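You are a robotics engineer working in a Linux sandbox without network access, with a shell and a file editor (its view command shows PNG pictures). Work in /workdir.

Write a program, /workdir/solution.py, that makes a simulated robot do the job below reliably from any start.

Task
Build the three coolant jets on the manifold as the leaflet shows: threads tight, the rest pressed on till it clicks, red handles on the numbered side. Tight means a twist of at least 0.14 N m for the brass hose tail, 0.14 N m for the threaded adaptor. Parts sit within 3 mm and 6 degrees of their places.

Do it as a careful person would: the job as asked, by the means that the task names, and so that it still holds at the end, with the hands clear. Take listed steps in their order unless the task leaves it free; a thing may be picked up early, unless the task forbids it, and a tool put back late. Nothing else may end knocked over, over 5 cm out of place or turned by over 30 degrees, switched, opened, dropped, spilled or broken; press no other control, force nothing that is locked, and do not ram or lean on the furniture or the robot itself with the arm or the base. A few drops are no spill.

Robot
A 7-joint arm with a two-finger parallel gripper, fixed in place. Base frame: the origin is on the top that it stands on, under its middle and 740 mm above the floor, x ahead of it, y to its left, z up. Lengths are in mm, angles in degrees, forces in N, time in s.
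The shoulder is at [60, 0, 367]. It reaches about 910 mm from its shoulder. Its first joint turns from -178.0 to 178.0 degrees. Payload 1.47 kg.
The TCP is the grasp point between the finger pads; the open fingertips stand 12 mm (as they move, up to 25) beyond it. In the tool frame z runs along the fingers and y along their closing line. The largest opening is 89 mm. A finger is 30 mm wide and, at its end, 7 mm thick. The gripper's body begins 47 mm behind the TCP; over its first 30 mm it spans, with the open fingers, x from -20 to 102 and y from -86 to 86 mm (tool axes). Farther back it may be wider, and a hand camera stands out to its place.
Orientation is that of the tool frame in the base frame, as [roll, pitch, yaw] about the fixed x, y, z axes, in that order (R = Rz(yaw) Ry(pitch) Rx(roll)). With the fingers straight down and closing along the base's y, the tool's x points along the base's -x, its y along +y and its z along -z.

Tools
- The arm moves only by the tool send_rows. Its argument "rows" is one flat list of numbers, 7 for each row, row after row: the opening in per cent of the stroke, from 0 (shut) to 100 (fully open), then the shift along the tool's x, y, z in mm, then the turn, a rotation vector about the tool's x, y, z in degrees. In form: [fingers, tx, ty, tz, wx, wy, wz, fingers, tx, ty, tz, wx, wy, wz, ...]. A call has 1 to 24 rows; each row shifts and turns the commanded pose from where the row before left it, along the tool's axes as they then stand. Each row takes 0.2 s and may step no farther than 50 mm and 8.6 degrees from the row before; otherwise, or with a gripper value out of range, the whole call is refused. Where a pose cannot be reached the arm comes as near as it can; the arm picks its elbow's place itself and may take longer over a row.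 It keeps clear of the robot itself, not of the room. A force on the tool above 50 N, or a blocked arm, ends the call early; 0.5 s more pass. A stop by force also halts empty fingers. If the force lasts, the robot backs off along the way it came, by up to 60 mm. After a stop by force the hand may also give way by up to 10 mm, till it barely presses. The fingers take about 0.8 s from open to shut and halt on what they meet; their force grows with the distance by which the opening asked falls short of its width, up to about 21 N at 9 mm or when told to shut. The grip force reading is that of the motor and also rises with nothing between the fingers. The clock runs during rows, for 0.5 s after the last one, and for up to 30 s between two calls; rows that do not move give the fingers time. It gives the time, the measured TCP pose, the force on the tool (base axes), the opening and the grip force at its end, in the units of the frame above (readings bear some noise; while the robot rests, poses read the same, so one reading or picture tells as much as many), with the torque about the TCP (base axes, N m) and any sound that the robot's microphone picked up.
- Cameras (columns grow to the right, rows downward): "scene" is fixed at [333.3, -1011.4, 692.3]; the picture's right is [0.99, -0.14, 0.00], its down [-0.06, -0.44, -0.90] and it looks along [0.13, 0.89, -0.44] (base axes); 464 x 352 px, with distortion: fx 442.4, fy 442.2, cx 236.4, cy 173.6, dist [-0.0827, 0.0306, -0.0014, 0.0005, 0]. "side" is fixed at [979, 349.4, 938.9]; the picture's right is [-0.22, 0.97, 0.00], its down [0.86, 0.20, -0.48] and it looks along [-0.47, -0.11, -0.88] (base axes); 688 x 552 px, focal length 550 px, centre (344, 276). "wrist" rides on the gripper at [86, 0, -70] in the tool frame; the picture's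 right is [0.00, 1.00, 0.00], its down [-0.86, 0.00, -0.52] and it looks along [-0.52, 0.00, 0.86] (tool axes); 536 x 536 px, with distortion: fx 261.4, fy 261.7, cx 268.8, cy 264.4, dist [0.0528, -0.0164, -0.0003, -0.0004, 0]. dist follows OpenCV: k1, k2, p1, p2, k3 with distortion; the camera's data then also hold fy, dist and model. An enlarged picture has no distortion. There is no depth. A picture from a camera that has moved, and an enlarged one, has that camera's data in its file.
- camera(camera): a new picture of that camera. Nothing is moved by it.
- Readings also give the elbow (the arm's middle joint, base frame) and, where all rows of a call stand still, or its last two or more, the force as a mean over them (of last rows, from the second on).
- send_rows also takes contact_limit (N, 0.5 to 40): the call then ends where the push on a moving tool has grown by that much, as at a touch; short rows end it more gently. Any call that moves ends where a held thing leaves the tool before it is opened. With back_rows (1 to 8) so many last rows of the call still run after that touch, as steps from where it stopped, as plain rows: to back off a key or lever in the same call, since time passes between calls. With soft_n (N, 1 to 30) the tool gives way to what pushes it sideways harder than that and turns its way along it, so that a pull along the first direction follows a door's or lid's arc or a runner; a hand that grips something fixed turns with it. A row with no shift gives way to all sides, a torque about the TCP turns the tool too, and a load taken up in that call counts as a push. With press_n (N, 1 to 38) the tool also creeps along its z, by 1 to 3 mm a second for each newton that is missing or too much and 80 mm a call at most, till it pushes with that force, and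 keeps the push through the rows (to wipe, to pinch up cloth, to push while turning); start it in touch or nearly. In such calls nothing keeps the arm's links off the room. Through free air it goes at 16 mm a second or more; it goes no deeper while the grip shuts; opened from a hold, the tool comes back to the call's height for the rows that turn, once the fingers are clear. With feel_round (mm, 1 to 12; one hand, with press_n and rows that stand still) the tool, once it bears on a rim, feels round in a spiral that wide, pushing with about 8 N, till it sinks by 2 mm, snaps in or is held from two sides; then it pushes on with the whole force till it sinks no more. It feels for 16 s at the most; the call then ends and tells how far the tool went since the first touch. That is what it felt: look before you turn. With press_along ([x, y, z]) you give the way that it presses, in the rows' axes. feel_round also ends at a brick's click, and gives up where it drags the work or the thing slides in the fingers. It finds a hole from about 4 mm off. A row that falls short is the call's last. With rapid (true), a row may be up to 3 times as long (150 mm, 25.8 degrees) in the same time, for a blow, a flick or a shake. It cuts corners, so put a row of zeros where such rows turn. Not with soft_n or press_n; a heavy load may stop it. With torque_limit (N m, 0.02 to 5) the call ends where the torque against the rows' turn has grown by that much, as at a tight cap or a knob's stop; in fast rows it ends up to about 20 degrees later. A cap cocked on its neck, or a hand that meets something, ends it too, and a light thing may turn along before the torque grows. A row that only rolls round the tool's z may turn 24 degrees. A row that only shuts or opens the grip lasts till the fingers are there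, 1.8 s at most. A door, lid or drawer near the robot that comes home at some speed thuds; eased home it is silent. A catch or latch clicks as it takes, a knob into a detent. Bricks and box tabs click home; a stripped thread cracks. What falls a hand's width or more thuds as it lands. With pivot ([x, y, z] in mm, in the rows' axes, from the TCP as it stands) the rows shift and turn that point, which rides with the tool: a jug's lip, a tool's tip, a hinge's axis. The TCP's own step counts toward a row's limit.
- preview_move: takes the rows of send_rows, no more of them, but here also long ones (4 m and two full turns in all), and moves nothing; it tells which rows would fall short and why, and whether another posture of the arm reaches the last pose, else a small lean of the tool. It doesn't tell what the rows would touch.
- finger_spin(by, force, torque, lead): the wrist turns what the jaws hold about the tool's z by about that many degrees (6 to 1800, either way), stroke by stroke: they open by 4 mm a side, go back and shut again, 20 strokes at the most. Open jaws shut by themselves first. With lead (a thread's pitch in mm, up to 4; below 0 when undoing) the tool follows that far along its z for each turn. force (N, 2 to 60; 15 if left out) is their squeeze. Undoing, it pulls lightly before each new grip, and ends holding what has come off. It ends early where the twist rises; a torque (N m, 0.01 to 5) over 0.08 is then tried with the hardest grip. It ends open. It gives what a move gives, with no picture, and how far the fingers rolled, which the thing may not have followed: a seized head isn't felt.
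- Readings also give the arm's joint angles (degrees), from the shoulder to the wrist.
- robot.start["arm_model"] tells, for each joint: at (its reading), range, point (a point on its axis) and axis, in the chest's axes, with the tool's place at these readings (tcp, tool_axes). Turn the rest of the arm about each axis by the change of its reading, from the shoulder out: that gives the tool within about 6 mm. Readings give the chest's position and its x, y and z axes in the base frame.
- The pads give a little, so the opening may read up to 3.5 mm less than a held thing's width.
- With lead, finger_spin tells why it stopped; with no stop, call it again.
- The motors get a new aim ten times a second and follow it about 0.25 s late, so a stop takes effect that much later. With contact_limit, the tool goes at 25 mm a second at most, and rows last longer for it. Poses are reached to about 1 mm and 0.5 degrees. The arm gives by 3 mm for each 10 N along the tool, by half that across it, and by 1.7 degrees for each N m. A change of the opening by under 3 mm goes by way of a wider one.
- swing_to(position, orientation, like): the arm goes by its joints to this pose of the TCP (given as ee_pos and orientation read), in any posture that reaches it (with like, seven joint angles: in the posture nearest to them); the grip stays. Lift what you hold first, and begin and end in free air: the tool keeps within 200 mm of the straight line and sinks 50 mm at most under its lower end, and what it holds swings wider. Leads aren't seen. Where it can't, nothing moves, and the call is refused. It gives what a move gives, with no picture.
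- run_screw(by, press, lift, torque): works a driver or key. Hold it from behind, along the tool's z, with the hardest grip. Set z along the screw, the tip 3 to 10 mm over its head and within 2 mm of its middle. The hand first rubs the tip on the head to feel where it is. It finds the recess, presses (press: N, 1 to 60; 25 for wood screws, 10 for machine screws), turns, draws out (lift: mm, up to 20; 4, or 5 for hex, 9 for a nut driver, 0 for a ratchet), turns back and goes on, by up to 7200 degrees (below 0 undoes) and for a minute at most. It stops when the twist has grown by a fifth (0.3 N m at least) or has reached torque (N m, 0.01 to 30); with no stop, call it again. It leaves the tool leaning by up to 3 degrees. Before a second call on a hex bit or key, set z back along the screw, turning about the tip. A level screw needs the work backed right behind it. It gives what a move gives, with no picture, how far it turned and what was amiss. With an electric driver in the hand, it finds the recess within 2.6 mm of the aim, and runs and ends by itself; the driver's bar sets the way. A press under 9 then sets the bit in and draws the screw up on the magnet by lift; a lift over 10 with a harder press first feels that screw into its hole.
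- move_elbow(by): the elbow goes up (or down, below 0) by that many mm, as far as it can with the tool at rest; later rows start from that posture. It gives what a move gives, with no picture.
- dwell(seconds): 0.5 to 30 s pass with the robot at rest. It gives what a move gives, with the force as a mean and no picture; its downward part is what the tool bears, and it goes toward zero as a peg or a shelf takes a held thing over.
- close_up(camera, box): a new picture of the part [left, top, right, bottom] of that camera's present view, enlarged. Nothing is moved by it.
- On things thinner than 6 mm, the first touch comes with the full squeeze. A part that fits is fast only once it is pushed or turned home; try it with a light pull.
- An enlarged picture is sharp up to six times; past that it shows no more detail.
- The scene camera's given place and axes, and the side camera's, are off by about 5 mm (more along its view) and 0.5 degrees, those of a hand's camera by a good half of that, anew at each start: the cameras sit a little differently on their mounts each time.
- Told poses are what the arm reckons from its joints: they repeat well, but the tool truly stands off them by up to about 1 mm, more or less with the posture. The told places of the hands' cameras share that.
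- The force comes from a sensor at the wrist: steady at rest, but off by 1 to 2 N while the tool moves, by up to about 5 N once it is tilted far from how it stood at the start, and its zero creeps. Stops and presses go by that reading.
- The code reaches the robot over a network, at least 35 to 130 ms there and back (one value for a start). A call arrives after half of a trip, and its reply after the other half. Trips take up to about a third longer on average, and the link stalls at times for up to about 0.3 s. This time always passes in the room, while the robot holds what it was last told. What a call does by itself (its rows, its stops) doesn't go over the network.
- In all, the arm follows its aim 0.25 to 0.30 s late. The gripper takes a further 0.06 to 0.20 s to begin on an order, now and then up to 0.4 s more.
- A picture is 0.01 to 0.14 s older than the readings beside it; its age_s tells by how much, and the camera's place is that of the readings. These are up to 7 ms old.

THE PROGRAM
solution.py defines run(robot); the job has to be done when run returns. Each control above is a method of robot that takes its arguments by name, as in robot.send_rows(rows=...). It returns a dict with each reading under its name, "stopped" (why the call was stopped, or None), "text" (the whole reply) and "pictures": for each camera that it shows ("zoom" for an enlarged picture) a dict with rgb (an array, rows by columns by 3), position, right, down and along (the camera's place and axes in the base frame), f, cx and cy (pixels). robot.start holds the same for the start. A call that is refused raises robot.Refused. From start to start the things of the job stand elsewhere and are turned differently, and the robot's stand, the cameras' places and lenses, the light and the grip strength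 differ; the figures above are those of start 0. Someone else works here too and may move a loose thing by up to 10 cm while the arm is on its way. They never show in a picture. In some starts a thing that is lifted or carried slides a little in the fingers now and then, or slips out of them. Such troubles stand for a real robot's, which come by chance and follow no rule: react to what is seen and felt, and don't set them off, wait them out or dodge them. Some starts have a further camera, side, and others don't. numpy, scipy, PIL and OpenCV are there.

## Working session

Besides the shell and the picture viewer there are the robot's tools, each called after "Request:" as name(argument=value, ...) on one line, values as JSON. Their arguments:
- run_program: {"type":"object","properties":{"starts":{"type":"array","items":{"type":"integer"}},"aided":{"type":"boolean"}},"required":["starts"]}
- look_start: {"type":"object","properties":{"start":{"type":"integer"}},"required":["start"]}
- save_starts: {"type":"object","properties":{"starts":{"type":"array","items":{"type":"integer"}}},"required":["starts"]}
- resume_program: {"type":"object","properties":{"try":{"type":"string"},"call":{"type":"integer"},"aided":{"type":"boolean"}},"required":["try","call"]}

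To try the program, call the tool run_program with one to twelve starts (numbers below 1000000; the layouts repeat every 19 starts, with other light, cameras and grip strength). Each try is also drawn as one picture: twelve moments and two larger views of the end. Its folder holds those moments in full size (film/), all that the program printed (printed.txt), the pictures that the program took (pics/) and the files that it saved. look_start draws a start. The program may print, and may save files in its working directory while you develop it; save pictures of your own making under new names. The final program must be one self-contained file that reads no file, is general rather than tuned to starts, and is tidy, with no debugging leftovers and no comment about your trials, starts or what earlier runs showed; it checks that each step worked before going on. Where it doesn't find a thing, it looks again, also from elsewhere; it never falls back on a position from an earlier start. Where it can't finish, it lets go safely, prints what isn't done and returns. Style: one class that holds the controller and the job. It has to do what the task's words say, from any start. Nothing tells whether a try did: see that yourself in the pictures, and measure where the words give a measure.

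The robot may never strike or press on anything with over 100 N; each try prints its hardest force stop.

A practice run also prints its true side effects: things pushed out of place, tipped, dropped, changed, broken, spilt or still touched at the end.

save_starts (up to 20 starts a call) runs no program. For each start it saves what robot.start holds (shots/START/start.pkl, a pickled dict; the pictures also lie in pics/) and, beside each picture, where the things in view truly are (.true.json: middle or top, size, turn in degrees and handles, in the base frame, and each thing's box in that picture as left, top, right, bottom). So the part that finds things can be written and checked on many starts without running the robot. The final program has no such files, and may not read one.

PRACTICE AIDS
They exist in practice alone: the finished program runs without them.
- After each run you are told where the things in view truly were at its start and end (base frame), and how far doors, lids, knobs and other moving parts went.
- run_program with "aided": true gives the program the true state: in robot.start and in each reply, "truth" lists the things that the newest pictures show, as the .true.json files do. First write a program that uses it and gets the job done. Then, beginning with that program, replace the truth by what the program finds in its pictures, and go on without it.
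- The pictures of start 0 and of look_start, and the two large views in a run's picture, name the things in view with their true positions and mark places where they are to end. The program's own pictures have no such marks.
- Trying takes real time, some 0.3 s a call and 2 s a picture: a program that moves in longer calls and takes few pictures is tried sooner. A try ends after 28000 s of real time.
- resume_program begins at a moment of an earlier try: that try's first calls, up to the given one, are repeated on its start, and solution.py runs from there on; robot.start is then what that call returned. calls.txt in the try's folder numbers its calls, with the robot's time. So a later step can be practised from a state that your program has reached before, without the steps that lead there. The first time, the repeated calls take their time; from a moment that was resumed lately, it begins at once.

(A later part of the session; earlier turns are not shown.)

```bash
cd /workdir; cat dev/src/50_control.py; cat dev/sol_t303.py; cat dev/sol_dev.py
```

```text
class JetBuilder:
    """Moves the arm, looks, and builds the jets."""

    def __init__(self, robot):
        self.robot = robot
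        self.state = robot.start
        self.commanded = self.tcp, self.axes
        self.opening = 100.0
        self.sounds = []
        told = robot.start["arm_model"]
        self.model = Record(at=np.array(told["at"]), points=np.array(told["point"]), axes=unit(np.array(told["axis"])),
                            limits=np.array(told["range"]) + [4, -4], tcp=np.array(told["tcp"]),
                            tool=Rotation.from_matrix(np.array(told["tool_axes"]).T).as_matrix(),
                            chest=np.array(robot.start["chest position"], float))
        self.model.limits[3, 1] = min(self.model.limits[3, 1], MOST_BEND)
        self.shoulder = self.model.chest + self.model.points[0]
        self.lens = make_view(robot.start["pictures"]["wrist"])
        self.mount = Record(place=(self.lens.eye - self.tcp) @ self.axes, axes=self.axes.T @ self.lens.axes)
        self.mount_error = np.zeros(6)
        self.skins = {}
        self.fixtures = []
        self.bounds = []
        self.manifold = self.strip = self.leaflet = None
        self.loose = []
        self.ports, self.fallen = [], []
        self.grips = {form.name: grips_of(form) for form, _ in STEPS}
        self.bench = None
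        self.held = None
        self.failed, self.misses = [], 0
        self.used_places = []

    # Moving

    @property
    def tcp(self):
        return np.array(self.state["ee_pos"], float)

    @property
    def axes(self):
        return Rotation.from_euler("xyz", self.state["orientation"], degrees=True).as_matrix()

    @property
    def force(self):
        return np.array(self.state["ft_force"], float)

    @property
    def joints(self):
        return np.array(self.state["joint angles"], float)

    @property
    def pose(self):
        yaw = heading(self.axes[:, 1]) - 90
        tilt = np.degrees(np.arctan2(-self.axes[:, 2] @ level(yaw), -self.axes[2, 2]))
        expected = self.bearing(self.tcp) + 180 - self.joints[6]
        return np.r_[self.tcp, expected + wrap(yaw - expected), tilt]

    @property
    def holding(self):
        return self.state["finger_gap"] > 7

    def bearing(self, place):
        return heading(place[..., :3] - self.shoulder)

    def radius(self, place):
        return length(place[..., :2] - self.shoulder[:2])

    def call(self, control, **arguments):
        try:
            reply = getattr(self.robot, control)(**arguments)
        except self.robot.Refused as refusal:
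            self.commanded = self.tcp, self.axes
            raise Setback(f"{control} was refused: {refusal}") from refusal
        if "ee_pos" in reply:
            self.state = reply
            if reply["stopped"] or "out of reach" in reply["text"] or "press_n" in arguments or control != "send_rows":
                self.commanded = self.tcp, self.axes
        heard = " ".join(line for line in reply["text"].splitlines() if line.startswith("heard"))
        self.sounds += re.findall("snap|pop", heard)
        return reply

    def rows(self, poses):
        (place, axes), rows = self.commanded, []
        for pose, following in zip(poses, tool_axes(poses)):
            spin = Rotation.from_matrix(axes.T @ following).as_rotvec(degrees=True)
            rows.append([self.opening, *((pose[:3] - place) @ axes), *spin])
            place, axes = pose[:3], following
        return rows

    def send(self, rows, **options):
        """Sends rows in as many calls as it takes; gives the reason if they were stopped."""
        for first in range(0, len(rows), 24):
            reply = self.call("send_rows", rows=[float(v) for row in rows[first:first + 24] for v in row], **options)
            if reply["stopped"]:
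                return reply["stopped"]
        return None

    def still(self, count=1):
        return [[self.opening, 0, 0, 0, 0, 0, 0]] * count

    def move(self, *poses, step=42.0, **options):
        """Goes through poses in straight lines; gives the reason if it was stopped."""
        poses = np.array([self.pose, *poses])
        poses[1:, 3] -= 360 * round((poses[1, 3] - poses[0, 3]) / 360)
        stopped = self.send(self.rows(in_steps(poses, step, 6.5)) + self.still(2), **options)
        if not stopped:
            self.reckon(poses[-1])
        if self.held and not self.holding:
            raise Setback(f"the {self.held.form.name} slipped out of the fingers")
        return stopped

    def reckon(self, goal):
        """Rows count from the commanded pose: draws the notion of it toward the reading, unless the tool is pushed."""
        axes = tool_axes(goal)
        shift, spin = self.tcp - goal[:3], Rotation.from_matrix(self.axes @ axes.T).as_rotvec(degrees=True)
        pushed = abs(self.force[2]) > 4
        share = 1.0 if length(shift) > 2 + 6 * pushed or length(spin) > 1.5 else 0.3 * (not pushed)
        self.commanded = goal[:3] + share * shift, rotvec(share * spin) @ axes

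    def reach(self, *poses, within=2.0, **options):
        """Goes through poses where nothing is to be met, and makes up for a small miss of the last one."""
        for last in (False, False, True):
            stopped = self.move(*poses, **options)
            miss, askew = length(self.tcp - poses[-1][:3]), length(wrap(self.pose[3:] - poses[-1][3:]))
            if stopped or miss > (3 if last else 12) or askew > (3 if last else 12):
                raise Setback(f"the hand was stopped: {stopped or 'it fell short'}")
            if miss < within and askew < 1.5:
                return
            poses = poses[-1:]

    def nudge(self, shift):
        """Shifts the commanded pose a little, whatever the tool bears on."""
        place, axes = self.commanded
        self.commanded = place + shift, axes
        self.send([[self.opening, *(shift @ axes), 0, 0, 0]] + self.still())

    def set_gap(self, gap):
        self.opening = float(np.clip(100 * gap / STROKE, 0, 100))
        self.send(self.still())

    # Planning ways

    @property
    def built(self):
        return [part for port in self.ports for part in port.parts]

    def obstacles(self, without=()):
        things = [thing for thing in self.loose + self.built if not any(thing is other for other in without)]
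        return STAND + self.fixtures + self.bounds + [body for thing in things for body in solids_of(thing)]

    def hand_points(self, gap, load=None):
        """Points on the hand, and on what it holds, in the tool frame."""
        gap = round(gap)
        if gap not in self.skins:
            self.skins[gap] = skin(hand_boxes(gap))
        if load is None:
            return self.skins[gap]
        return np.vstack([self.skins[gap], points_of(load)[::3]])

    def arm_clears(self, poses, solids, least=ARM_ROOM):
        """Whether the arm can follow poses from where it is, with its links clear or at least no worse off than now."""
        beyond = np.maximum(self.model.limits[:, 0] - self.joints, self.joints - self.model.limits[:, 1])
        track = follow(self.model, self.joints, poses, slack=np.maximum(beyond + 1.5, 0))
        if track is None:
            return False
        balls = np.array([arm_balls(self.model, joints) for joints in (self.joints, *track)])
        room = arm_room(balls, solids)
        elbow = (balls[:, 0] - self.shoulder)[:, :2]
        ahead = level(self.bearing(np.vstack([self.pose, poses])))[:, :2]
        astray = length(elbow - ahead * np.maximum((elbow * ahead).sum(1), 0)[:, None])
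        return (room >= np.minimum(least, room[0] - 2)).all() and astray.max() < max(ELBOW_ROOM, astray[0] + 15)

    def nearest_yaws(self, pose):
        """The pose with its yaw counted in the ways that the last joint may allow."""
        facing = self.bearing(pose) + 180
        offset = wrap(pose[3] - facing)
        offsets = [offset] + ([offset - 360 * np.sign(offset)] if abs(offset) > 150 else [])
        return [np.r_[pose[:3], facing + each, pose[4]] for each in offsets]

    def low_ways(self, start, goal):
        """Ways that carry a part low beside the manifold and raise it late, as it would not fall far from there."""
        def exposure(way):
            places = in_steps(np.array(way), 10.0, 360.0)[:, :3]
            return length(np.diff(places, axis=0)) @ (places[1:, 2] - TRAVEL_FLOOR) ** 2

        along, across = np.c_[self.manifold.axes.T[:2], np.zeros((2, 2))]
        to_end = np.clip(self.on_manifold(start[:3])[0], -150, 150) - self.on_manifold(goal[:3])[0]
        ways = [[start, goal]]
        for aside in (50, -50, 80, -80, 115, -115):
            beside = goal + aside * across
            under = raised(beside, min(start[2] - goal[2], 0))
            ways += [[start, under, beside, goal], [start, under + to_end * along, under, beside, goal]]
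        return sorted(ways, key=exposure)

    def ways(self, start, goal):
        """Ways from start to goal as lists of poses, the low and direct ones first."""
        def at(pose, z, radius=None):
            place = pose[:3] if radius is None else self.shoulder + level(self.bearing(pose)) * radius
            return np.r_[place[:2], z, pose[3:]]

        yield from self.low_ways(start, goal) if self.held and self.ground(goal[:3]) else [[start, goal]]
        lowest = max(start[2], goal[2])
        for z in [lowest] + [z for z in (130, 170, 220, 280, 350, 430) if z > lowest + 15]:
            yield [start, at(start, z), at(goal, z), goal]
            first, last = (at(pose, z, np.clip(self.radius(pose), 310, 580)) for pose in (start, goal))
            middle = at((first + last) / 2, z, (self.radius(first) + self.radius(last)) / 2)
            yield [start, at(start, z), first, middle, last, at(goal, z), goal]
            yield [start, first, middle, last, goal]
            if abs(goal[4] - start[4]) > 30:
                yield [start, at(start, z), first, np.r_[middle[:4], 0], np.r_[last[:4], 0], at(goal, z), goal]

    def route(self, goal, onward, margin=14.0):
        """A clear way to a pose, from which the arm can also go on to another."""
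        start, solids = self.pose, self.obstacles()
        points = self.hand_points(self.state["finger_gap"], self.held)
        floor = min(TRAVEL_FLOOR, lowest(points, start), lowest(points, goal)) - 4
        for goal in self.nearest_yaws(goal):
            last = [] if onward is None else [unwound(onward, goal)]
            ends = distances(carried(points, np.array([start, goal])), solids, margin)
            needed = ends.min(0) - 2 * (ends.min(0) > 2.5) - 0.01
            tries = 0
            for way in self.ways(start, goal):
                clouds = carried(points, in_steps(np.array(way), 20.0, 10.0))
                if clouds[..., 2].min() < floor or (distances(clouds, solids, margin) < needed).any():
                    continue
                if self.arm_clears(in_steps(np.array(way + last), 25.0, 10.0), solids):
                    if self.allowed(way[1:] + last):
                        return way[1:]
                    tries += 1
                    if tries == 2:
                        break
        return None

    def allowed(self, poses):
        """Asks the robot whether it can follow these poses from where it is."""
        dense = in_steps(np.array([self.pose, *poses]), 400.0, 45.0)[:24]
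        reply = self.call("preview_move", rows=[float(v) for row in self.rows(dense) for v in row])
        return "would fall short" not in reply["text"]

    def plain_joints(self, pose):
        """Joint angles for a pose with the elbow up, or None if that does not reach it."""
        bearing = self.bearing(pose)
        seed = np.array([bearing, 10.0, 0, 110, 0, 60, wrap(bearing + 180 - pose[3])])
        track = follow(self.model, seed, pose[None], rounds=14)
        return None if track is None else track[0]

    def rise(self, height):
        """Takes the hand up toward a height, and if it can, away from the arm's own column."""
        start, radius = self.pose, max(self.radius(self.tcp), 360)
        outward = [np.r_[self.shoulder + radius * level(self.bearing(start) + by), start[3] + by, start[4]]
                   for by in (0, -25, 25, -50, 50)]
        for z in np.linspace(height, start[2], 4)[:3] if start[2] < height - 10 else ():
            if any(self.go(np.r_[pose[:2], z, pose[3:]]) for pose in [*outward, start]):
                break

    def swing(self, joints):
        _, _, place, axes = arm_frames(self.model, joints)
        self.call("swing_to", position=(place + self.model.chest).tolist(), like=joints.tolist(),
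                  orientation=Rotation.from_matrix(axes).as_euler("xyz", degrees=True).tolist())

    def swing_in_stages(self, goal):
        """Goes to a posture by short swings, on the clearest of many ways there."""
        start, solids = self.joints, self.obstacles()
        points = self.hand_points(self.state["finger_gap"], self.held)[::3]

        def room(way):
            clouds = np.array([np.vstack([points @ axes.T + place + self.model.chest,
                                          arm_balls(self.model, joints) - ARM_RADIUS * UP])
                               for joints in way for _, _, place, axes in [arm_frames(self.model, joints)]])
            rooms = np.minimum(distances(clouds, solids, 100).min(1), clouds[..., 2].min(1) - 20)
            return (rooms / np.minimum(np.linspace(0.4, 3, len(way)), 1)).min()

        between = start + (goal - start) * np.random.default_rng(0).uniform(0, 1, (200, 7)).round(1)
        way = max((np.vstack([np.linspace(start, joints, 11)[1:], np.linspace(joints, goal, 11)[1:]])
                   for joints in between), key=room)
        if room(way) < 50:
            raise Setback("there is no room to unwind the arm")
        for joints in way[1::2]:
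            self.swing(joints)

    def take_posture(self, bearing):
        """Rises well clear of the work and swings into the elbow-up posture."""
        self.rise(max([200] + [part.foot[2] + 170 for part in self.built]))
        goal = self.plain_joints(np.r_[(self.shoulder + 400 * level(bearing))[:2], 340, bearing + 180, 10])
        try:
            self.swing(goal)
        except Setback:
            self.swing_in_stages(goal)

    def untwist(self):
        """Takes the elbow-up posture again if the arm has wound itself out of it."""
        if abs(self.joints[2]) > 28 or abs(self.joints[4]) > 60:
            self.take_posture(self.bearing(self.manifold.foot))

    def go(self, goal, onward=None):
        """Travels to a pose if there is a clear way; tells whether the arm is there and free to go on to another."""
        way = self.route(goal, onward) if self.plain_joints(goal) is not None else None
        if not way:
            return False
        self.reach(self.pose, *way, step=28 if self.held else 42)
        if onward is None:
            return True
        poses = in_steps(np.array([self.pose, unwound(onward, self.pose)]), 25.0, 10.0)
        return self.arm_clears(poses, self.obstacles(), ARM_ROOM / 2)

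    # Looking

    @property
    def screens(self):
        """The solids that may hide something."""
        return STAND + self.fixtures + [solids_of(part)[0] for part in self.built]

    def eye_at(self, pose):
        return pose[:3] + tool_axes(pose) @ self.mount.place

    def aim(self, view, error):
        """Sets a hand-camera view's place from the tool's and the mount's error."""
        view.eye = view.tcp + view.tool @ (self.mount.place + error[:3])
        view.axes = view.tool @ rotvec(error[3:]) @ self.mount.axes
        return view

    def snap(self, target, half, fingers=True):
        """An enlarged picture by the hand's camera of what lies round a point, and of what is held."""
        lens = self.aim(Record(**vars(self.lens), tcp=self.tcp, tool=self.axes), self.mount_error)
        rim = target + level(np.arange(0, 360, 30)) * half
        if self.held:
            load = points_of(self.held)
            rim = np.vstack([rim, (load + 0.4 * (load - load.mean(0))) @ self.axes.T + self.tcp])
        rim = project(lens, rim)
        size = min(lens.rgb.shape[:2])
        side = np.clip(np.ptp(rim, axis=0).max(), size / 6, size)
        corner = np.clip((rim.min(0) + rim.max(0) - side) / 2, 0, np.array(lens.rgb.shape[1::-1]) - side)
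        reply = self.call("close_up", camera="wrist", box=[int(v) for v in (*corner, *(corner + side))])
        view = make_view(reply["pictures"]["zoom"])
        view.tcp, view.tool = self.tcp, self.axes
        return self.masked(self.aim(view, self.mount_error), fingers)

    def masked(self, view, fingers=True):
        """Marks in a view what the hand's body hides, and if asked, the fingers with what they hold."""
        boxes = hand_boxes(self.state["finger_gap"])
        groups = [np.stack(np.meshgrid(*box.T), -1).reshape(-1, 3) for box in (boxes[0], *boxes[6:])]
        if self.held:
            groups.append(points_of(self.held))
        view.free, view.cache = np.ones(view.rgb.shape[:2], np.float32), {}
        for points in groups if fingers else groups[:1]:
            pixels = project(view, points @ view.tool.T + view.tcp)
            cv2.fillConvexPoly(view.free, cv2.convexHull(pixels.astype(np.int32)), 0)
        return view

    def look(self, target, half, distance, yaws=None, tilts=(13, 0, 28, -15, 45), ahead=13.0):
        """Brings the camera over a point, which it then sees so far ahead of the tool's line, and takes a picture."""
        if yaws is None:
            yaws = self.bearing(target) + 180 + np.array([0, 45, -45, 90, -90])
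        solids, points = self.obstacles(), self.hand_points(self.state["finger_gap"], self.held)
        for tilt in tilts:
            for yaw in yaws:
                pose = np.array([0, 0, 0, yaw, tilt], float)
                sight = np.array([-np.sin(np.radians(ahead)), 0, np.cos(np.radians(ahead))])
                pose[:3] = target - tool_axes(pose) @ (sight * distance + self.mount.place)
                if (lowest(points, pose) > TRAVEL_FLOOR and distances(carried(points, pose[None]), solids).min() > 20
                        and not blocked(self.eye_at(pose), target[None], self.screens)[0] and self.go(pose)):
                    return self.snap(target, half)
        return None

import sys
sys.path.insert(0,'/workdir/dev')
from wrap import *
def run(robot):
    st=pickle.load(open('/workdir/shots/18/start.pkl','rb'))
    r=robot.dwell(seconds=.5); pics=robot.camera(camera='wrist')
    class R:
        Refused=robot.Refused; start={**st,**r,'pictures':pics['pictures']}
        def __getattr__(_,k): return getattr(robot,k)
    s=Dev(R()); foot=np.array([420.5,208.5,0]); ax=turn(2,45)
    s.manifold=Record(form=MANIFOLD,foot=foot,axes=ax); s.strip=Record(form=STRIP,foot=foot-ax[:,1]*98.8,axes=ax)
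    s.leaflet=lf=Record(form=LEAFLET,foot=foot+ax@[10,200,0],axes=ax@turn(0,60))
    s.fixtures=solids_of(s.manifold)+solids_of(s.strip)+[solid(lf.foot+lf.axes@[0,150,-70],(215,156,72),lf.axes)]
    s.bounds=[solid(foot+ax@[0,600,0],(2000,200,2000),ax)]
    s.ports=[Record(place=foot+ax@[x,0,z],parts=[]) for x,z,_ in MANIFOLD.rings]
    for f,i in [(f,i) for f,ks in STEPS for i in ks][:12]:
        port=s.ports[i]; port.parts.append(Record(form=f,foot=s.seat(port,len(port.parts)),axes=ax))
    s.loose=[Record(form=NOZZLE,foot=np.array([x,y,0.]),axes=np.eye(3)) for x,y in ((555,521),(578,360),(637,274))]+[Record(form=GREEN,foot=np.array([500,466,0.]),axes=np.eye(3))]
    s.bench=s.footprint(); s.sounds=['snap','pop']
    s.set_gap(42); s.move(raised(s.pose,180),step=15)
    Dev.survey=lambda s: True; core.STEPS[:]=[(GREEN,[3])]
    s.run()
import sys
sys.path.insert(0,'/workdir/dev')
from wrap import *
def run(robot):
    s=Dev(robot); t=time.time()
    s.run()
    log('real',time.time()-t,'sim',s.state['time'])
```

```bash
cd /workdir; ls runs/048_start431; ls runs/048_start431/pics | tr '\n' ' ' | cut -c1-3000; echo; cat runs/048_start431/printed.txt; cat dev/wrap.py; cat dev/mont.py; cat dev/t_id2.py; cat dev/t_id3.py
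```

```text
calls.txt
film
film.png
pics
printed.txt
solution.py
000_scene.json 000_scene.png 000_side.json 000_side.png 000_wrist.json 000_wrist.png 005_zoom.json 005_zoom.png 009_zoom.json 009_zoom.png 013_zoom.json 013_zoom.png 018_zoom.json 018_zoom.png 021_zoom.json 021_zoom.png 027_zoom.json 027_zoom.png 032_zoom.json 032_zoom.png 036_zoom.json 036_zoom.png 040_zoom.json 040_zoom.png 045_zoom.json 045_zoom.png 055_zoom.json 055_zoom.png 061_zoom.json 061_zoom.png 088_zoom.json 088_zoom.png 093_zoom.json 093_zoom.png 102_zoom.json 102_zoom.png 108_zoom.json 108_zoom.png 133_zoom.json 133_zoom.png 140_zoom.json 140_zoom.png 149_zoom.json 149_zoom.png 160_zoom.json 160_zoom.png 169_zoom.json 169_zoom.png 175_zoom.json 175_zoom.png 209_zoom.json 209_zoom.png 214_zoom.json 214_zoom.png 222_zoom.json 222_zoom.png 228_zoom.json 228_zoom.png 252_zoom.json 252_zoom.png 258_zoom.json 258_zoom.png 267_zoom.json 267_zoom.png 281_zoom.json 281_zoom.png 286_zoom.json 286_zoom.png 296_zoom.json 296_zoom.png 312_zoom.json 312_zoom.png 315_zoom.json 315_zoom.png 323_zoom.json 323_zoom.png 336_zoom.json 336_zoom.png 344_zoom.json 344_zoom.png 361_zoom.json 361_zoom.png 365_zoom.json 365_zoom.png 374_zoom.json 374_zoom.png 387_zoom.json 387_zoom.png 390_zoom.json 390_zoom.png 399_zoom.json 399_zoom.png 412_zoom.json 412_zoom.png 415_zoom.json 415_zoom.png 424_zoom.json 424_zoom.png 439_zoom.json 439_zoom.png 442_zoom.json 442_zoom.png 450_zoom.json 450_zoom.png 460_zoom.json 460_zoom.png 468_zoom.json 468_zoom.png 482_zoom.json 482_zoom.png 485_zoom.json 485_zoom.png 493_zoom.json 493_zoom.png 502_zoom.json 502_zoom.png 516_zoom.json 516_zoom.png 520_zoom.json 520_zoom.png 525_zoom.json 525_zoom.png 531_zoom.json 531_zoom.png 536_zoom.json 536_zoom.png 545_zoom.json 545_zoom.png 558_zoom.json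 558_zoom.png 562_zoom.json 562_zoom.png 566_zoom.json 566_zoom.png 574_zoom.json 574_zoom.png 585_zoom.json 585_zoom.png 589_zoom.json 589_zoom.png 599_zoom.json 599_zoom.png 602_zoom.json 602_zoom.png 607_zoom.json 607_zoom.png 612_zoom.json 612_zoom.png 615_zoom.json 615_zoom.png 619_zoom.json 619_zoom.png 623_zoom.json 623_zoom.png 628_zoom.json 628_zoom.png 631_zoom.json 631_zoom.png 636_zoom.json 636_zoom.png 640_zoom.json 640_zoom.png 649_zoom.json 649_zoom.png 657_zoom.json 657_zoom.png 669_zoom.json 669_zoom.png 677_zoom.json 677_zoom.png 690_zoom.json 690_zoom.png 694_zoom.json 694_zoom.png 713_zoom.json 713_zoom.png 717_zoom.json 717_zoom.png 725_zoom.json 725_zoom.png 737_zoom.json 737_zoom.png 745_zoom.json 745_zoom.png 761_zoom.json 761_zoom.png 764_zoom.json 764_zoom.png 772_zoom.json 772_zoom.png 791_zoom.json 791_zoom.png 794_zoom.json 794_zoom.png 803_zoom.json 803_zoom.png 812_zoom.json 812_zoom.png 820_zoom.json 820_zoom.png 839_zoom.json 839_zoom.png 846_zoom.json 846_zoom.png 860_zoom.json 860_zoom.png 863_zoom.json 863_zoom.png 871_zoom.json 871_zoom.png 889_zoom.json 889_zoom.png 

Trying again, as the short green hose piece slipped out of the fingers.
Trying again, as a short green hose piece is no longer where it was.
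Trying again, as the fingers did not close on the short green hose piece.
Trying again, as a short green hose piece is no longer where it was.
Trying again, as a short green hose piece is no longer where it was.
Trying again, as the place chosen for a part does not suit.
Trying again, as the short green hose piece slipped out of the fingers.
Trying again, as the yellow nozzle slipped out of the fingers.
The three jets are built.
import sys,pickle,time,os
sys.path.insert(0,'/workdir/dev')
import core
from core import *
LOG=open('log.txt','a')
def log(*a): print(*a,file=LOG,flush=True)
core.print=lambda *a: (log('>>>',*a),print(*a) if not str(a[0]).startswith('Trying') else None)
np.set_printoptions(precision=1,suppress=True,linewidth=200)
def slim(t): return None if t is None else Record(**{k:(v.name if k=='form' else v) for k,v in vars(t).items() if k not in('view','fit')})
def lean(ax): return round(float(np.degrees(np.arccos(min(1,ax[2,2])))),1)
T0=time.time()
FORMS={f.name:f for f in (TAIL,ADAPTOR,VALVE,GREY,GREEN,NOZZLE)}; FORMS.update(m=MANIFOLD,s=STRIP,l=LEAFLET)
class Dev(JetBuilder):
    nview=0; ncall=0; truth=None; verbose=False
    def call(s,control,**k):
        j0=s.joints; r=super().call(control,**k); s.ncall+=1
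        if control in('finger_spin','swing_to'): log('   ',control,j0.round(),'->',s.joints.round(),s.state['elbow'],'t',s.state['time'])
        if r.get('truth') and r['pictures']: s.truth=r['truth']
        if control=='preview_move' and 'would fall short' in r['text']: log('   preview:',r['text'][:160].replace('\n','|'))
        extra=[l[:120].replace('; the commanded pose is now the measured one','') for l in r['text'].split('\n') if l and not l.startswith(('time','ee_pos','orient','ft_','finger_gap','gripper_f','joint','elbow','chest','mean force','stops so far','force, mean','hardest press'))]
        st=[l for l in r['text'].split('\n') if l.startswith('stops so far')]
        if st and st!=getattr(s,'stops',None): s.stops=st; extra+=['STOP '+st[0]]
        extra=['TOUCH' if 'changed by as much' in l else l for l in extra]
        if 'ee_pos' in r and (extra or 'press_n' in k): log('   #%d'%s.ncall,control[:6],r.get('ee_pos'),r.get('ft_force'),r.get('finger_gap'),extra)
        return r
    def move(s,*poses,**k):
        P=np.array([s.pose,*poses]); P[1:,3]-=360*round((P[1,3]-P[0,3])/360); j0=s.joints
        tr=follow(s.model,j0,in_steps(P,25,10),slack=9)
        r=super().move(*poses,**k)
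        B=arm_balls(s.model,s.joints); room=arm_room(B[None],s.obstacles()).min()
        if tr and not r:
            e=length(arm_balls(s.model,tr[-1])-B)
            if e[6:].max()>9 or room<12: log('   arm #%d err wrist %.0f fore %.0f elbow %.0f room %.0f'%(s.ncall,e[-3:].max(),e[6],e[0],room),'z %.0f'%B[:,2].min(),j0.round(),'->',s.joints.round(),'pred',tr[-1].round())
        return r
    def stands(s,top):
        r=super().stands(top); log(' stands',top.form.name,r,'v%d'%s.nview); return r
    def snap(s,target,half,fingers=True):
        v=super().snap(target,half,fingers); s.nview+=1; v.n=s.nview
        pickle.dump(dict(view=Record(**{**vars(v),'free':v.free.astype(np.uint8)}),truth=s.truth,target=target,half=half,manifold=s.manifold,call=s.ncall,mount=s.mount,error=s.mount_error,held=slim(s.held),gap=s.state['finger_gap'],loose=[slim(p) for p in s.loose],built=[[slim(p) for p in q.parts] for q in s.ports]),open('v%03d.pkl'%s.nview,'wb'))
        return v
    def err(s,p):
        if not s.truth: return ''
        c=middle_of(p)-(p.axes[:,1]*3.5 if p.form is VALVE else 0)
        t=min((t for t in s.truth if t['name']==p.form.name),key=lambda t:length(t['centre']-c),default=None)
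        return '' if t is None else 'err %s yaw %.0f/%s tilt %s/%s'%(c-t['centre'],heading(p.axes[:,0]),t['yaw'],lean(p.axes),t['tilt'])
    def find_fixtures(s):
        ok=super().find_fixtures(); m=s.manifold
        if ok: log('man',m.foot,heading(m.axes[:,0]).round(2),s.mount_error.round(2).tolist(),'strip',s.strip and round(s.strip.score,2),'leaflet',s.leaflet and round(s.leaflet.score,2)); pickle.dump((m,s.strip,s.leaflet,s.mount_error),open('fix.pkl','wb'))
        return ok
    def search(s,near):
        n=s.nview; super().search(near); log('search v%d..%d loose %d lacking %s'%(n+1,s.nview,len(s.loose),[f.name for f in s.lacking()]))
    def add(s,port,form):
        n=[p is port for p in s.ports].index(True); s.save()
        log('==',form.name,n,'#%d t=%.0f real=%.0f'%(s.ncall,s.state['time'],time.time()-T0)); return super().add(port,form)
    def approach(s,part,*a):
        g=super().approach(part,*a); s.last=(g,part); return g
    def pick(s,part):
        super().pick(part); g,p=s.last
        log(' pick v%d #%d'%(s.nview,s.ncall),p.foot,round(getattr(p,'score',0),2),s.err(p),'| pose',g.pose[3:],'gt',g.grip.tilt,'direct' if s.held.direct else 'RELAY','gap',s.held.width,'foot',s.held.foot)
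    def shove(s,part):
        a=middle_of(part); r=super().shove(part); log(' shove #%d'%s.ncall,s.on_manifold(a),'->',s.on_manifold(middle_of(part)),'pose',s.pose); return r
    def check_held(s,view):
        f=s.held.foot.copy(); sc=super().check_held(view)
        log(' held v%d %.2f'%(view.n,sc),'moved',s.held.foot-f,'J',s.joints.round().astype(int).tolist(),s.err(s.in_world(s.held,view))); return sc
    def put_down(s,**k):
        super().put_down(**k); log(' put #%d'%s.ncall,s.loose[-1].foot)
    def check_top(s,p,seat):
        r=super().check_top(p,seat)
        log(' top v%d #%d'%(s.nview,s.ncall),r and (p.foot-seat,s.err(p))); return r
    def tighten(s,part):
        t=s.state['time']; r=super().tighten(part); log('  tighten',r,part.turned,s.state['ft_torque'],'%.0fs'%(s.state['time']-t)); return r
    def nudge(s,shift):
        super().nudge(shift)
        if s.verbose: log('      n',shift,s.tcp,s.force,(np.array(s.state['ft_torque'])*100).round())
        s.peak=np.maximum(s.peak,[length(s.force[:2]-s.slack[:2]),s.force[2]-s.slack[2]]); s.steps+=1
    peak=np.zeros(2); slack=np.zeros(3); steps=0
    def push(s,home,hardest):
        s.peak=np.zeros(2); s.slack=s.force; s.steps=0; r=super().push(home,hardest); log('  push',r,s.steps,'peak',s.peak,'at',s.tcp-home,'left',s.force-s.slack); return r
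    def save(s):
        class P(pickle.Pickler):
            def persistent_id(_,o):
                if isinstance(o,Record):
                    if hasattr(o,'cache') and o is not s.lens: return 'view'
                    return next((k for k,f in FORMS.items() if f is o),None)
        d={k:v for k,v in vars(s).items() if k not in('robot','grips','skins','state','last')}
        P(open('ck%03d.pkl'%s.ncall,'wb')).dump(d)
def resumed(robot,run,call):
    class U(pickle.Unpickler):
        def persistent_load(_,k): return FORMS.get(k)
    s=Dev.__new__(Dev); vars(s).update(U(open('/workdir/runs/%s/ck%03d.pkl'%(run,call),'rb')).load())
    s.sounds=[]; s.fallen=[]; s.used_places=[]; s.failed=[]; s.misses=0; s.robot=robot; s.state=robot.start; s.skins={}; s.grips={f.name:grips_of(f) for f,_ in STEPS}
    if 'ee_pos' not in s.state: s.call('dwell',seconds=.5)
    return s
def go_on(s):
    for k,(form,numbers) in enumerate(STEPS):
        for n in numbers:
            if len(s.ports[n].parts)<max(k,1) and not s.add(s.ports[n],form): log('FAILED'); return
import sys,cv2,pickle,numpy as np
def load(f):
    if f.endswith('.pkl'): return list(pickle.load(open(f,'rb'))['pictures'].values())[0]['rgb'][...,::-1]
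    return cv2.imread(f)
def mont(ims,n,s,out='/workdir/m1.png'):
    L=[]
    for i in ims:
        k=s/max(i.shape[:2]); j=cv2.resize(np.ascontiguousarray(i),None,fx=k,fy=k,interpolation=cv2.INTER_AREA)[:s,:s]; L.append(j)
    h=max(j.shape[0] for j in L); w=max(j.shape[1] for j in L)
    o=np.zeros((h*(-(-len(L)//n)),w*n,3),np.uint8)
    for k,j in enumerate(L): o[k//n*h:k//n*h+j.shape[0],k%n*w:k%n*w+j.shape[1]]=j
    cv2.imwrite(out,o)
if __name__=='__main__': mont([load(f) for f in sys.argv[3:]],int(sys.argv[1]),int(sys.argv[2]))
# baseline identify on the dataset: t_id2.py k n out
from t_id import *
k,n=int(sys.argv[1]),int(sys.argv[2]); C=pickle.load(open('/tmp/cases.pkl','rb'))
files=sorted({c[0] for c in C})[k::n]; out=[]; t0=time.time()
for f in files:
    s=setup(os.path.dirname(f)); d=load(f); v=d.view
    for i,c in enumerate(C):
        if c[0]!=f: continue
        rng=np.random.default_rng(i); p=project(v,c[2]+rng.normal(0,2.5,3))
        r=s.identify(v,p)
        out.append((i,None if r is None else (r.form.name,r.score,lean_of(r),length(middle_of(r)-c[2])),scale_at(v,c[2])))
pickle.dump(out,open('/tmp/%s_%d.pkl'%(sys.argv[3],k),'wb')); print(len(out),time.time()-t0)
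import pickle,sys,numpy as np
from collections import Counter
C=pickle.load(open('/tmp/cases.pkl','rb'))
R=sum((pickle.load(open('/tmp/%s_%d.pkl'%(sys.argv[1],k),'rb')) for k in (0,1)),[])
cnt=Counter(); bad=[]
for i,r,sc in sorted(R,key=lambda r:r[0]):
    f,name,c,tilt=C[i]; nm=name.split()[-1] if 'hose piece' not in name else name.split()[1]
    if r is None: k='none'
    elif r[0]!=name: k='as '+(r[0].split()[-1] if 'hose piece' not in r[0] else r[0].split()[1])+('L' if r[2]>18 else '')
    elif (r[2]>18)!=(tilt>20): k='pose'
    elif r[3]>8: k='far'
    else: k='ok'
    cnt[(nm+'L'*(tilt>20),k)]+=1
    if k!='ok': bad.append((i,f[14:],nm,k,round(sc,1),r and round(r[1],2)))
print(sorted(cnt.items())); print(len(bad),'of',len(R))
if len(sys.argv)>2:
    for b in bad: print(*b)
pickle.dump(bad,open('/tmp/bad.pkl','wb'))
```

```bash
cd /workdir; P=runs/048_start431/pics; python3 dev/mont.py 6 260 $(for n in 468 482 485 493 502 516 520 525 531 536 545 558 562 566 574 585 589 599 602 607 612 615 619 623 628 631 636 640 649 657; do echo $P/${n}_zoom.png; done); cat $P/516_zoom.json; cat dev/t_id.py; sed -n 455,475p runs/048_start431/calls.txt | cut -c1-150
```

```text
{"position": [136.4, -336.6, 345.3], "right": [0.2111, -0.9775, 0.0008], "down": [-0.9286, -0.2003, 0.3122], "along": [-0.305, -0.0667, -0.95], "f": 522.0, "cx": 269.3, "cy": 474.4, "age_s": 0.08}# dataset of identification candidates: t_id.py k n  (shard k of n)
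from t_b import *
import os
def setup(run):
    s=JetBuilder.__new__(JetBuilder)
    s.manifold,s.strip,s.leaflet,_=pickle.load(open(run+'/fix.pkl','rb'))
    s.manifold.form=MANIFOLD
    if s.strip: s.strip.form=STRIP
    s.fixtures=solids_of(s.manifold)+(solids_of(s.strip) if s.strip else []); s.ports=[]; s.loose=[]; s.held=None
    return s
def cases():
    out=[]
    for run in sorted(glob.glob('/workdir/runs/03[127]_*')+glob.glob('/workdir/runs/046_*')):
        if not os.path.exists(run+'/fix.pkl'): continue
        s=setup(run)
        for f in sorted(glob.glob(run+'/v*.pkl'))[6:]:
            d=load(f); v=d.view
            if d.half<90 or d.held or not d.truth: continue
            for t in d.truth:
                if t['name'] not in FORMS: continue
                c=np.array(t['centre'],float)
                if c[2]>60 or c[2]<0 or (c[2]>40 and abs(s.on_manifold(c)[1])<15): continue
                th=Record(form=FORMS[t['name']],foot=c-UP*FORMS[t['name']].height/2*(t['tilt']<20),axes=np.eye(3))
                if not s.sees(v,(c*[1,1,0]+UP*s.ground(c))[None])[0]: continue
                out.append((f,t['name'],c,t['tilt']))
    return out
if __name__=='__main__':
    C=cases(); pickle.dump(C,open('/tmp/cases.pkl','wb')); print(len(C), sum(c[3]>20 for c in C))
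    from collections import Counter
    print(Counter((c[1],c[3]>20) for c in C))
455 864.9 s preview_move
456 867.0 s send_rows
457 867.0 s close_up
458 870.7 s preview_move
459 872.2 s send_rows
460 875.7 s send_rows
461 876.9 s send_rows
462 878.7 s send_rows
463 878.9 s preview_move
464 882.0 s send_rows
465 884.6 s dwell
466 886.8 s send_rows
467 888.3 s send_rows
468 888.6 s preview_move
469 891.8 s send_rows
470 891.9 s close_up
471 896.3 s send_rows
472 896.4 s preview_move
473 898.6 s send_rows
474 898.7 s close_up
475 904.7 s send_rows
```

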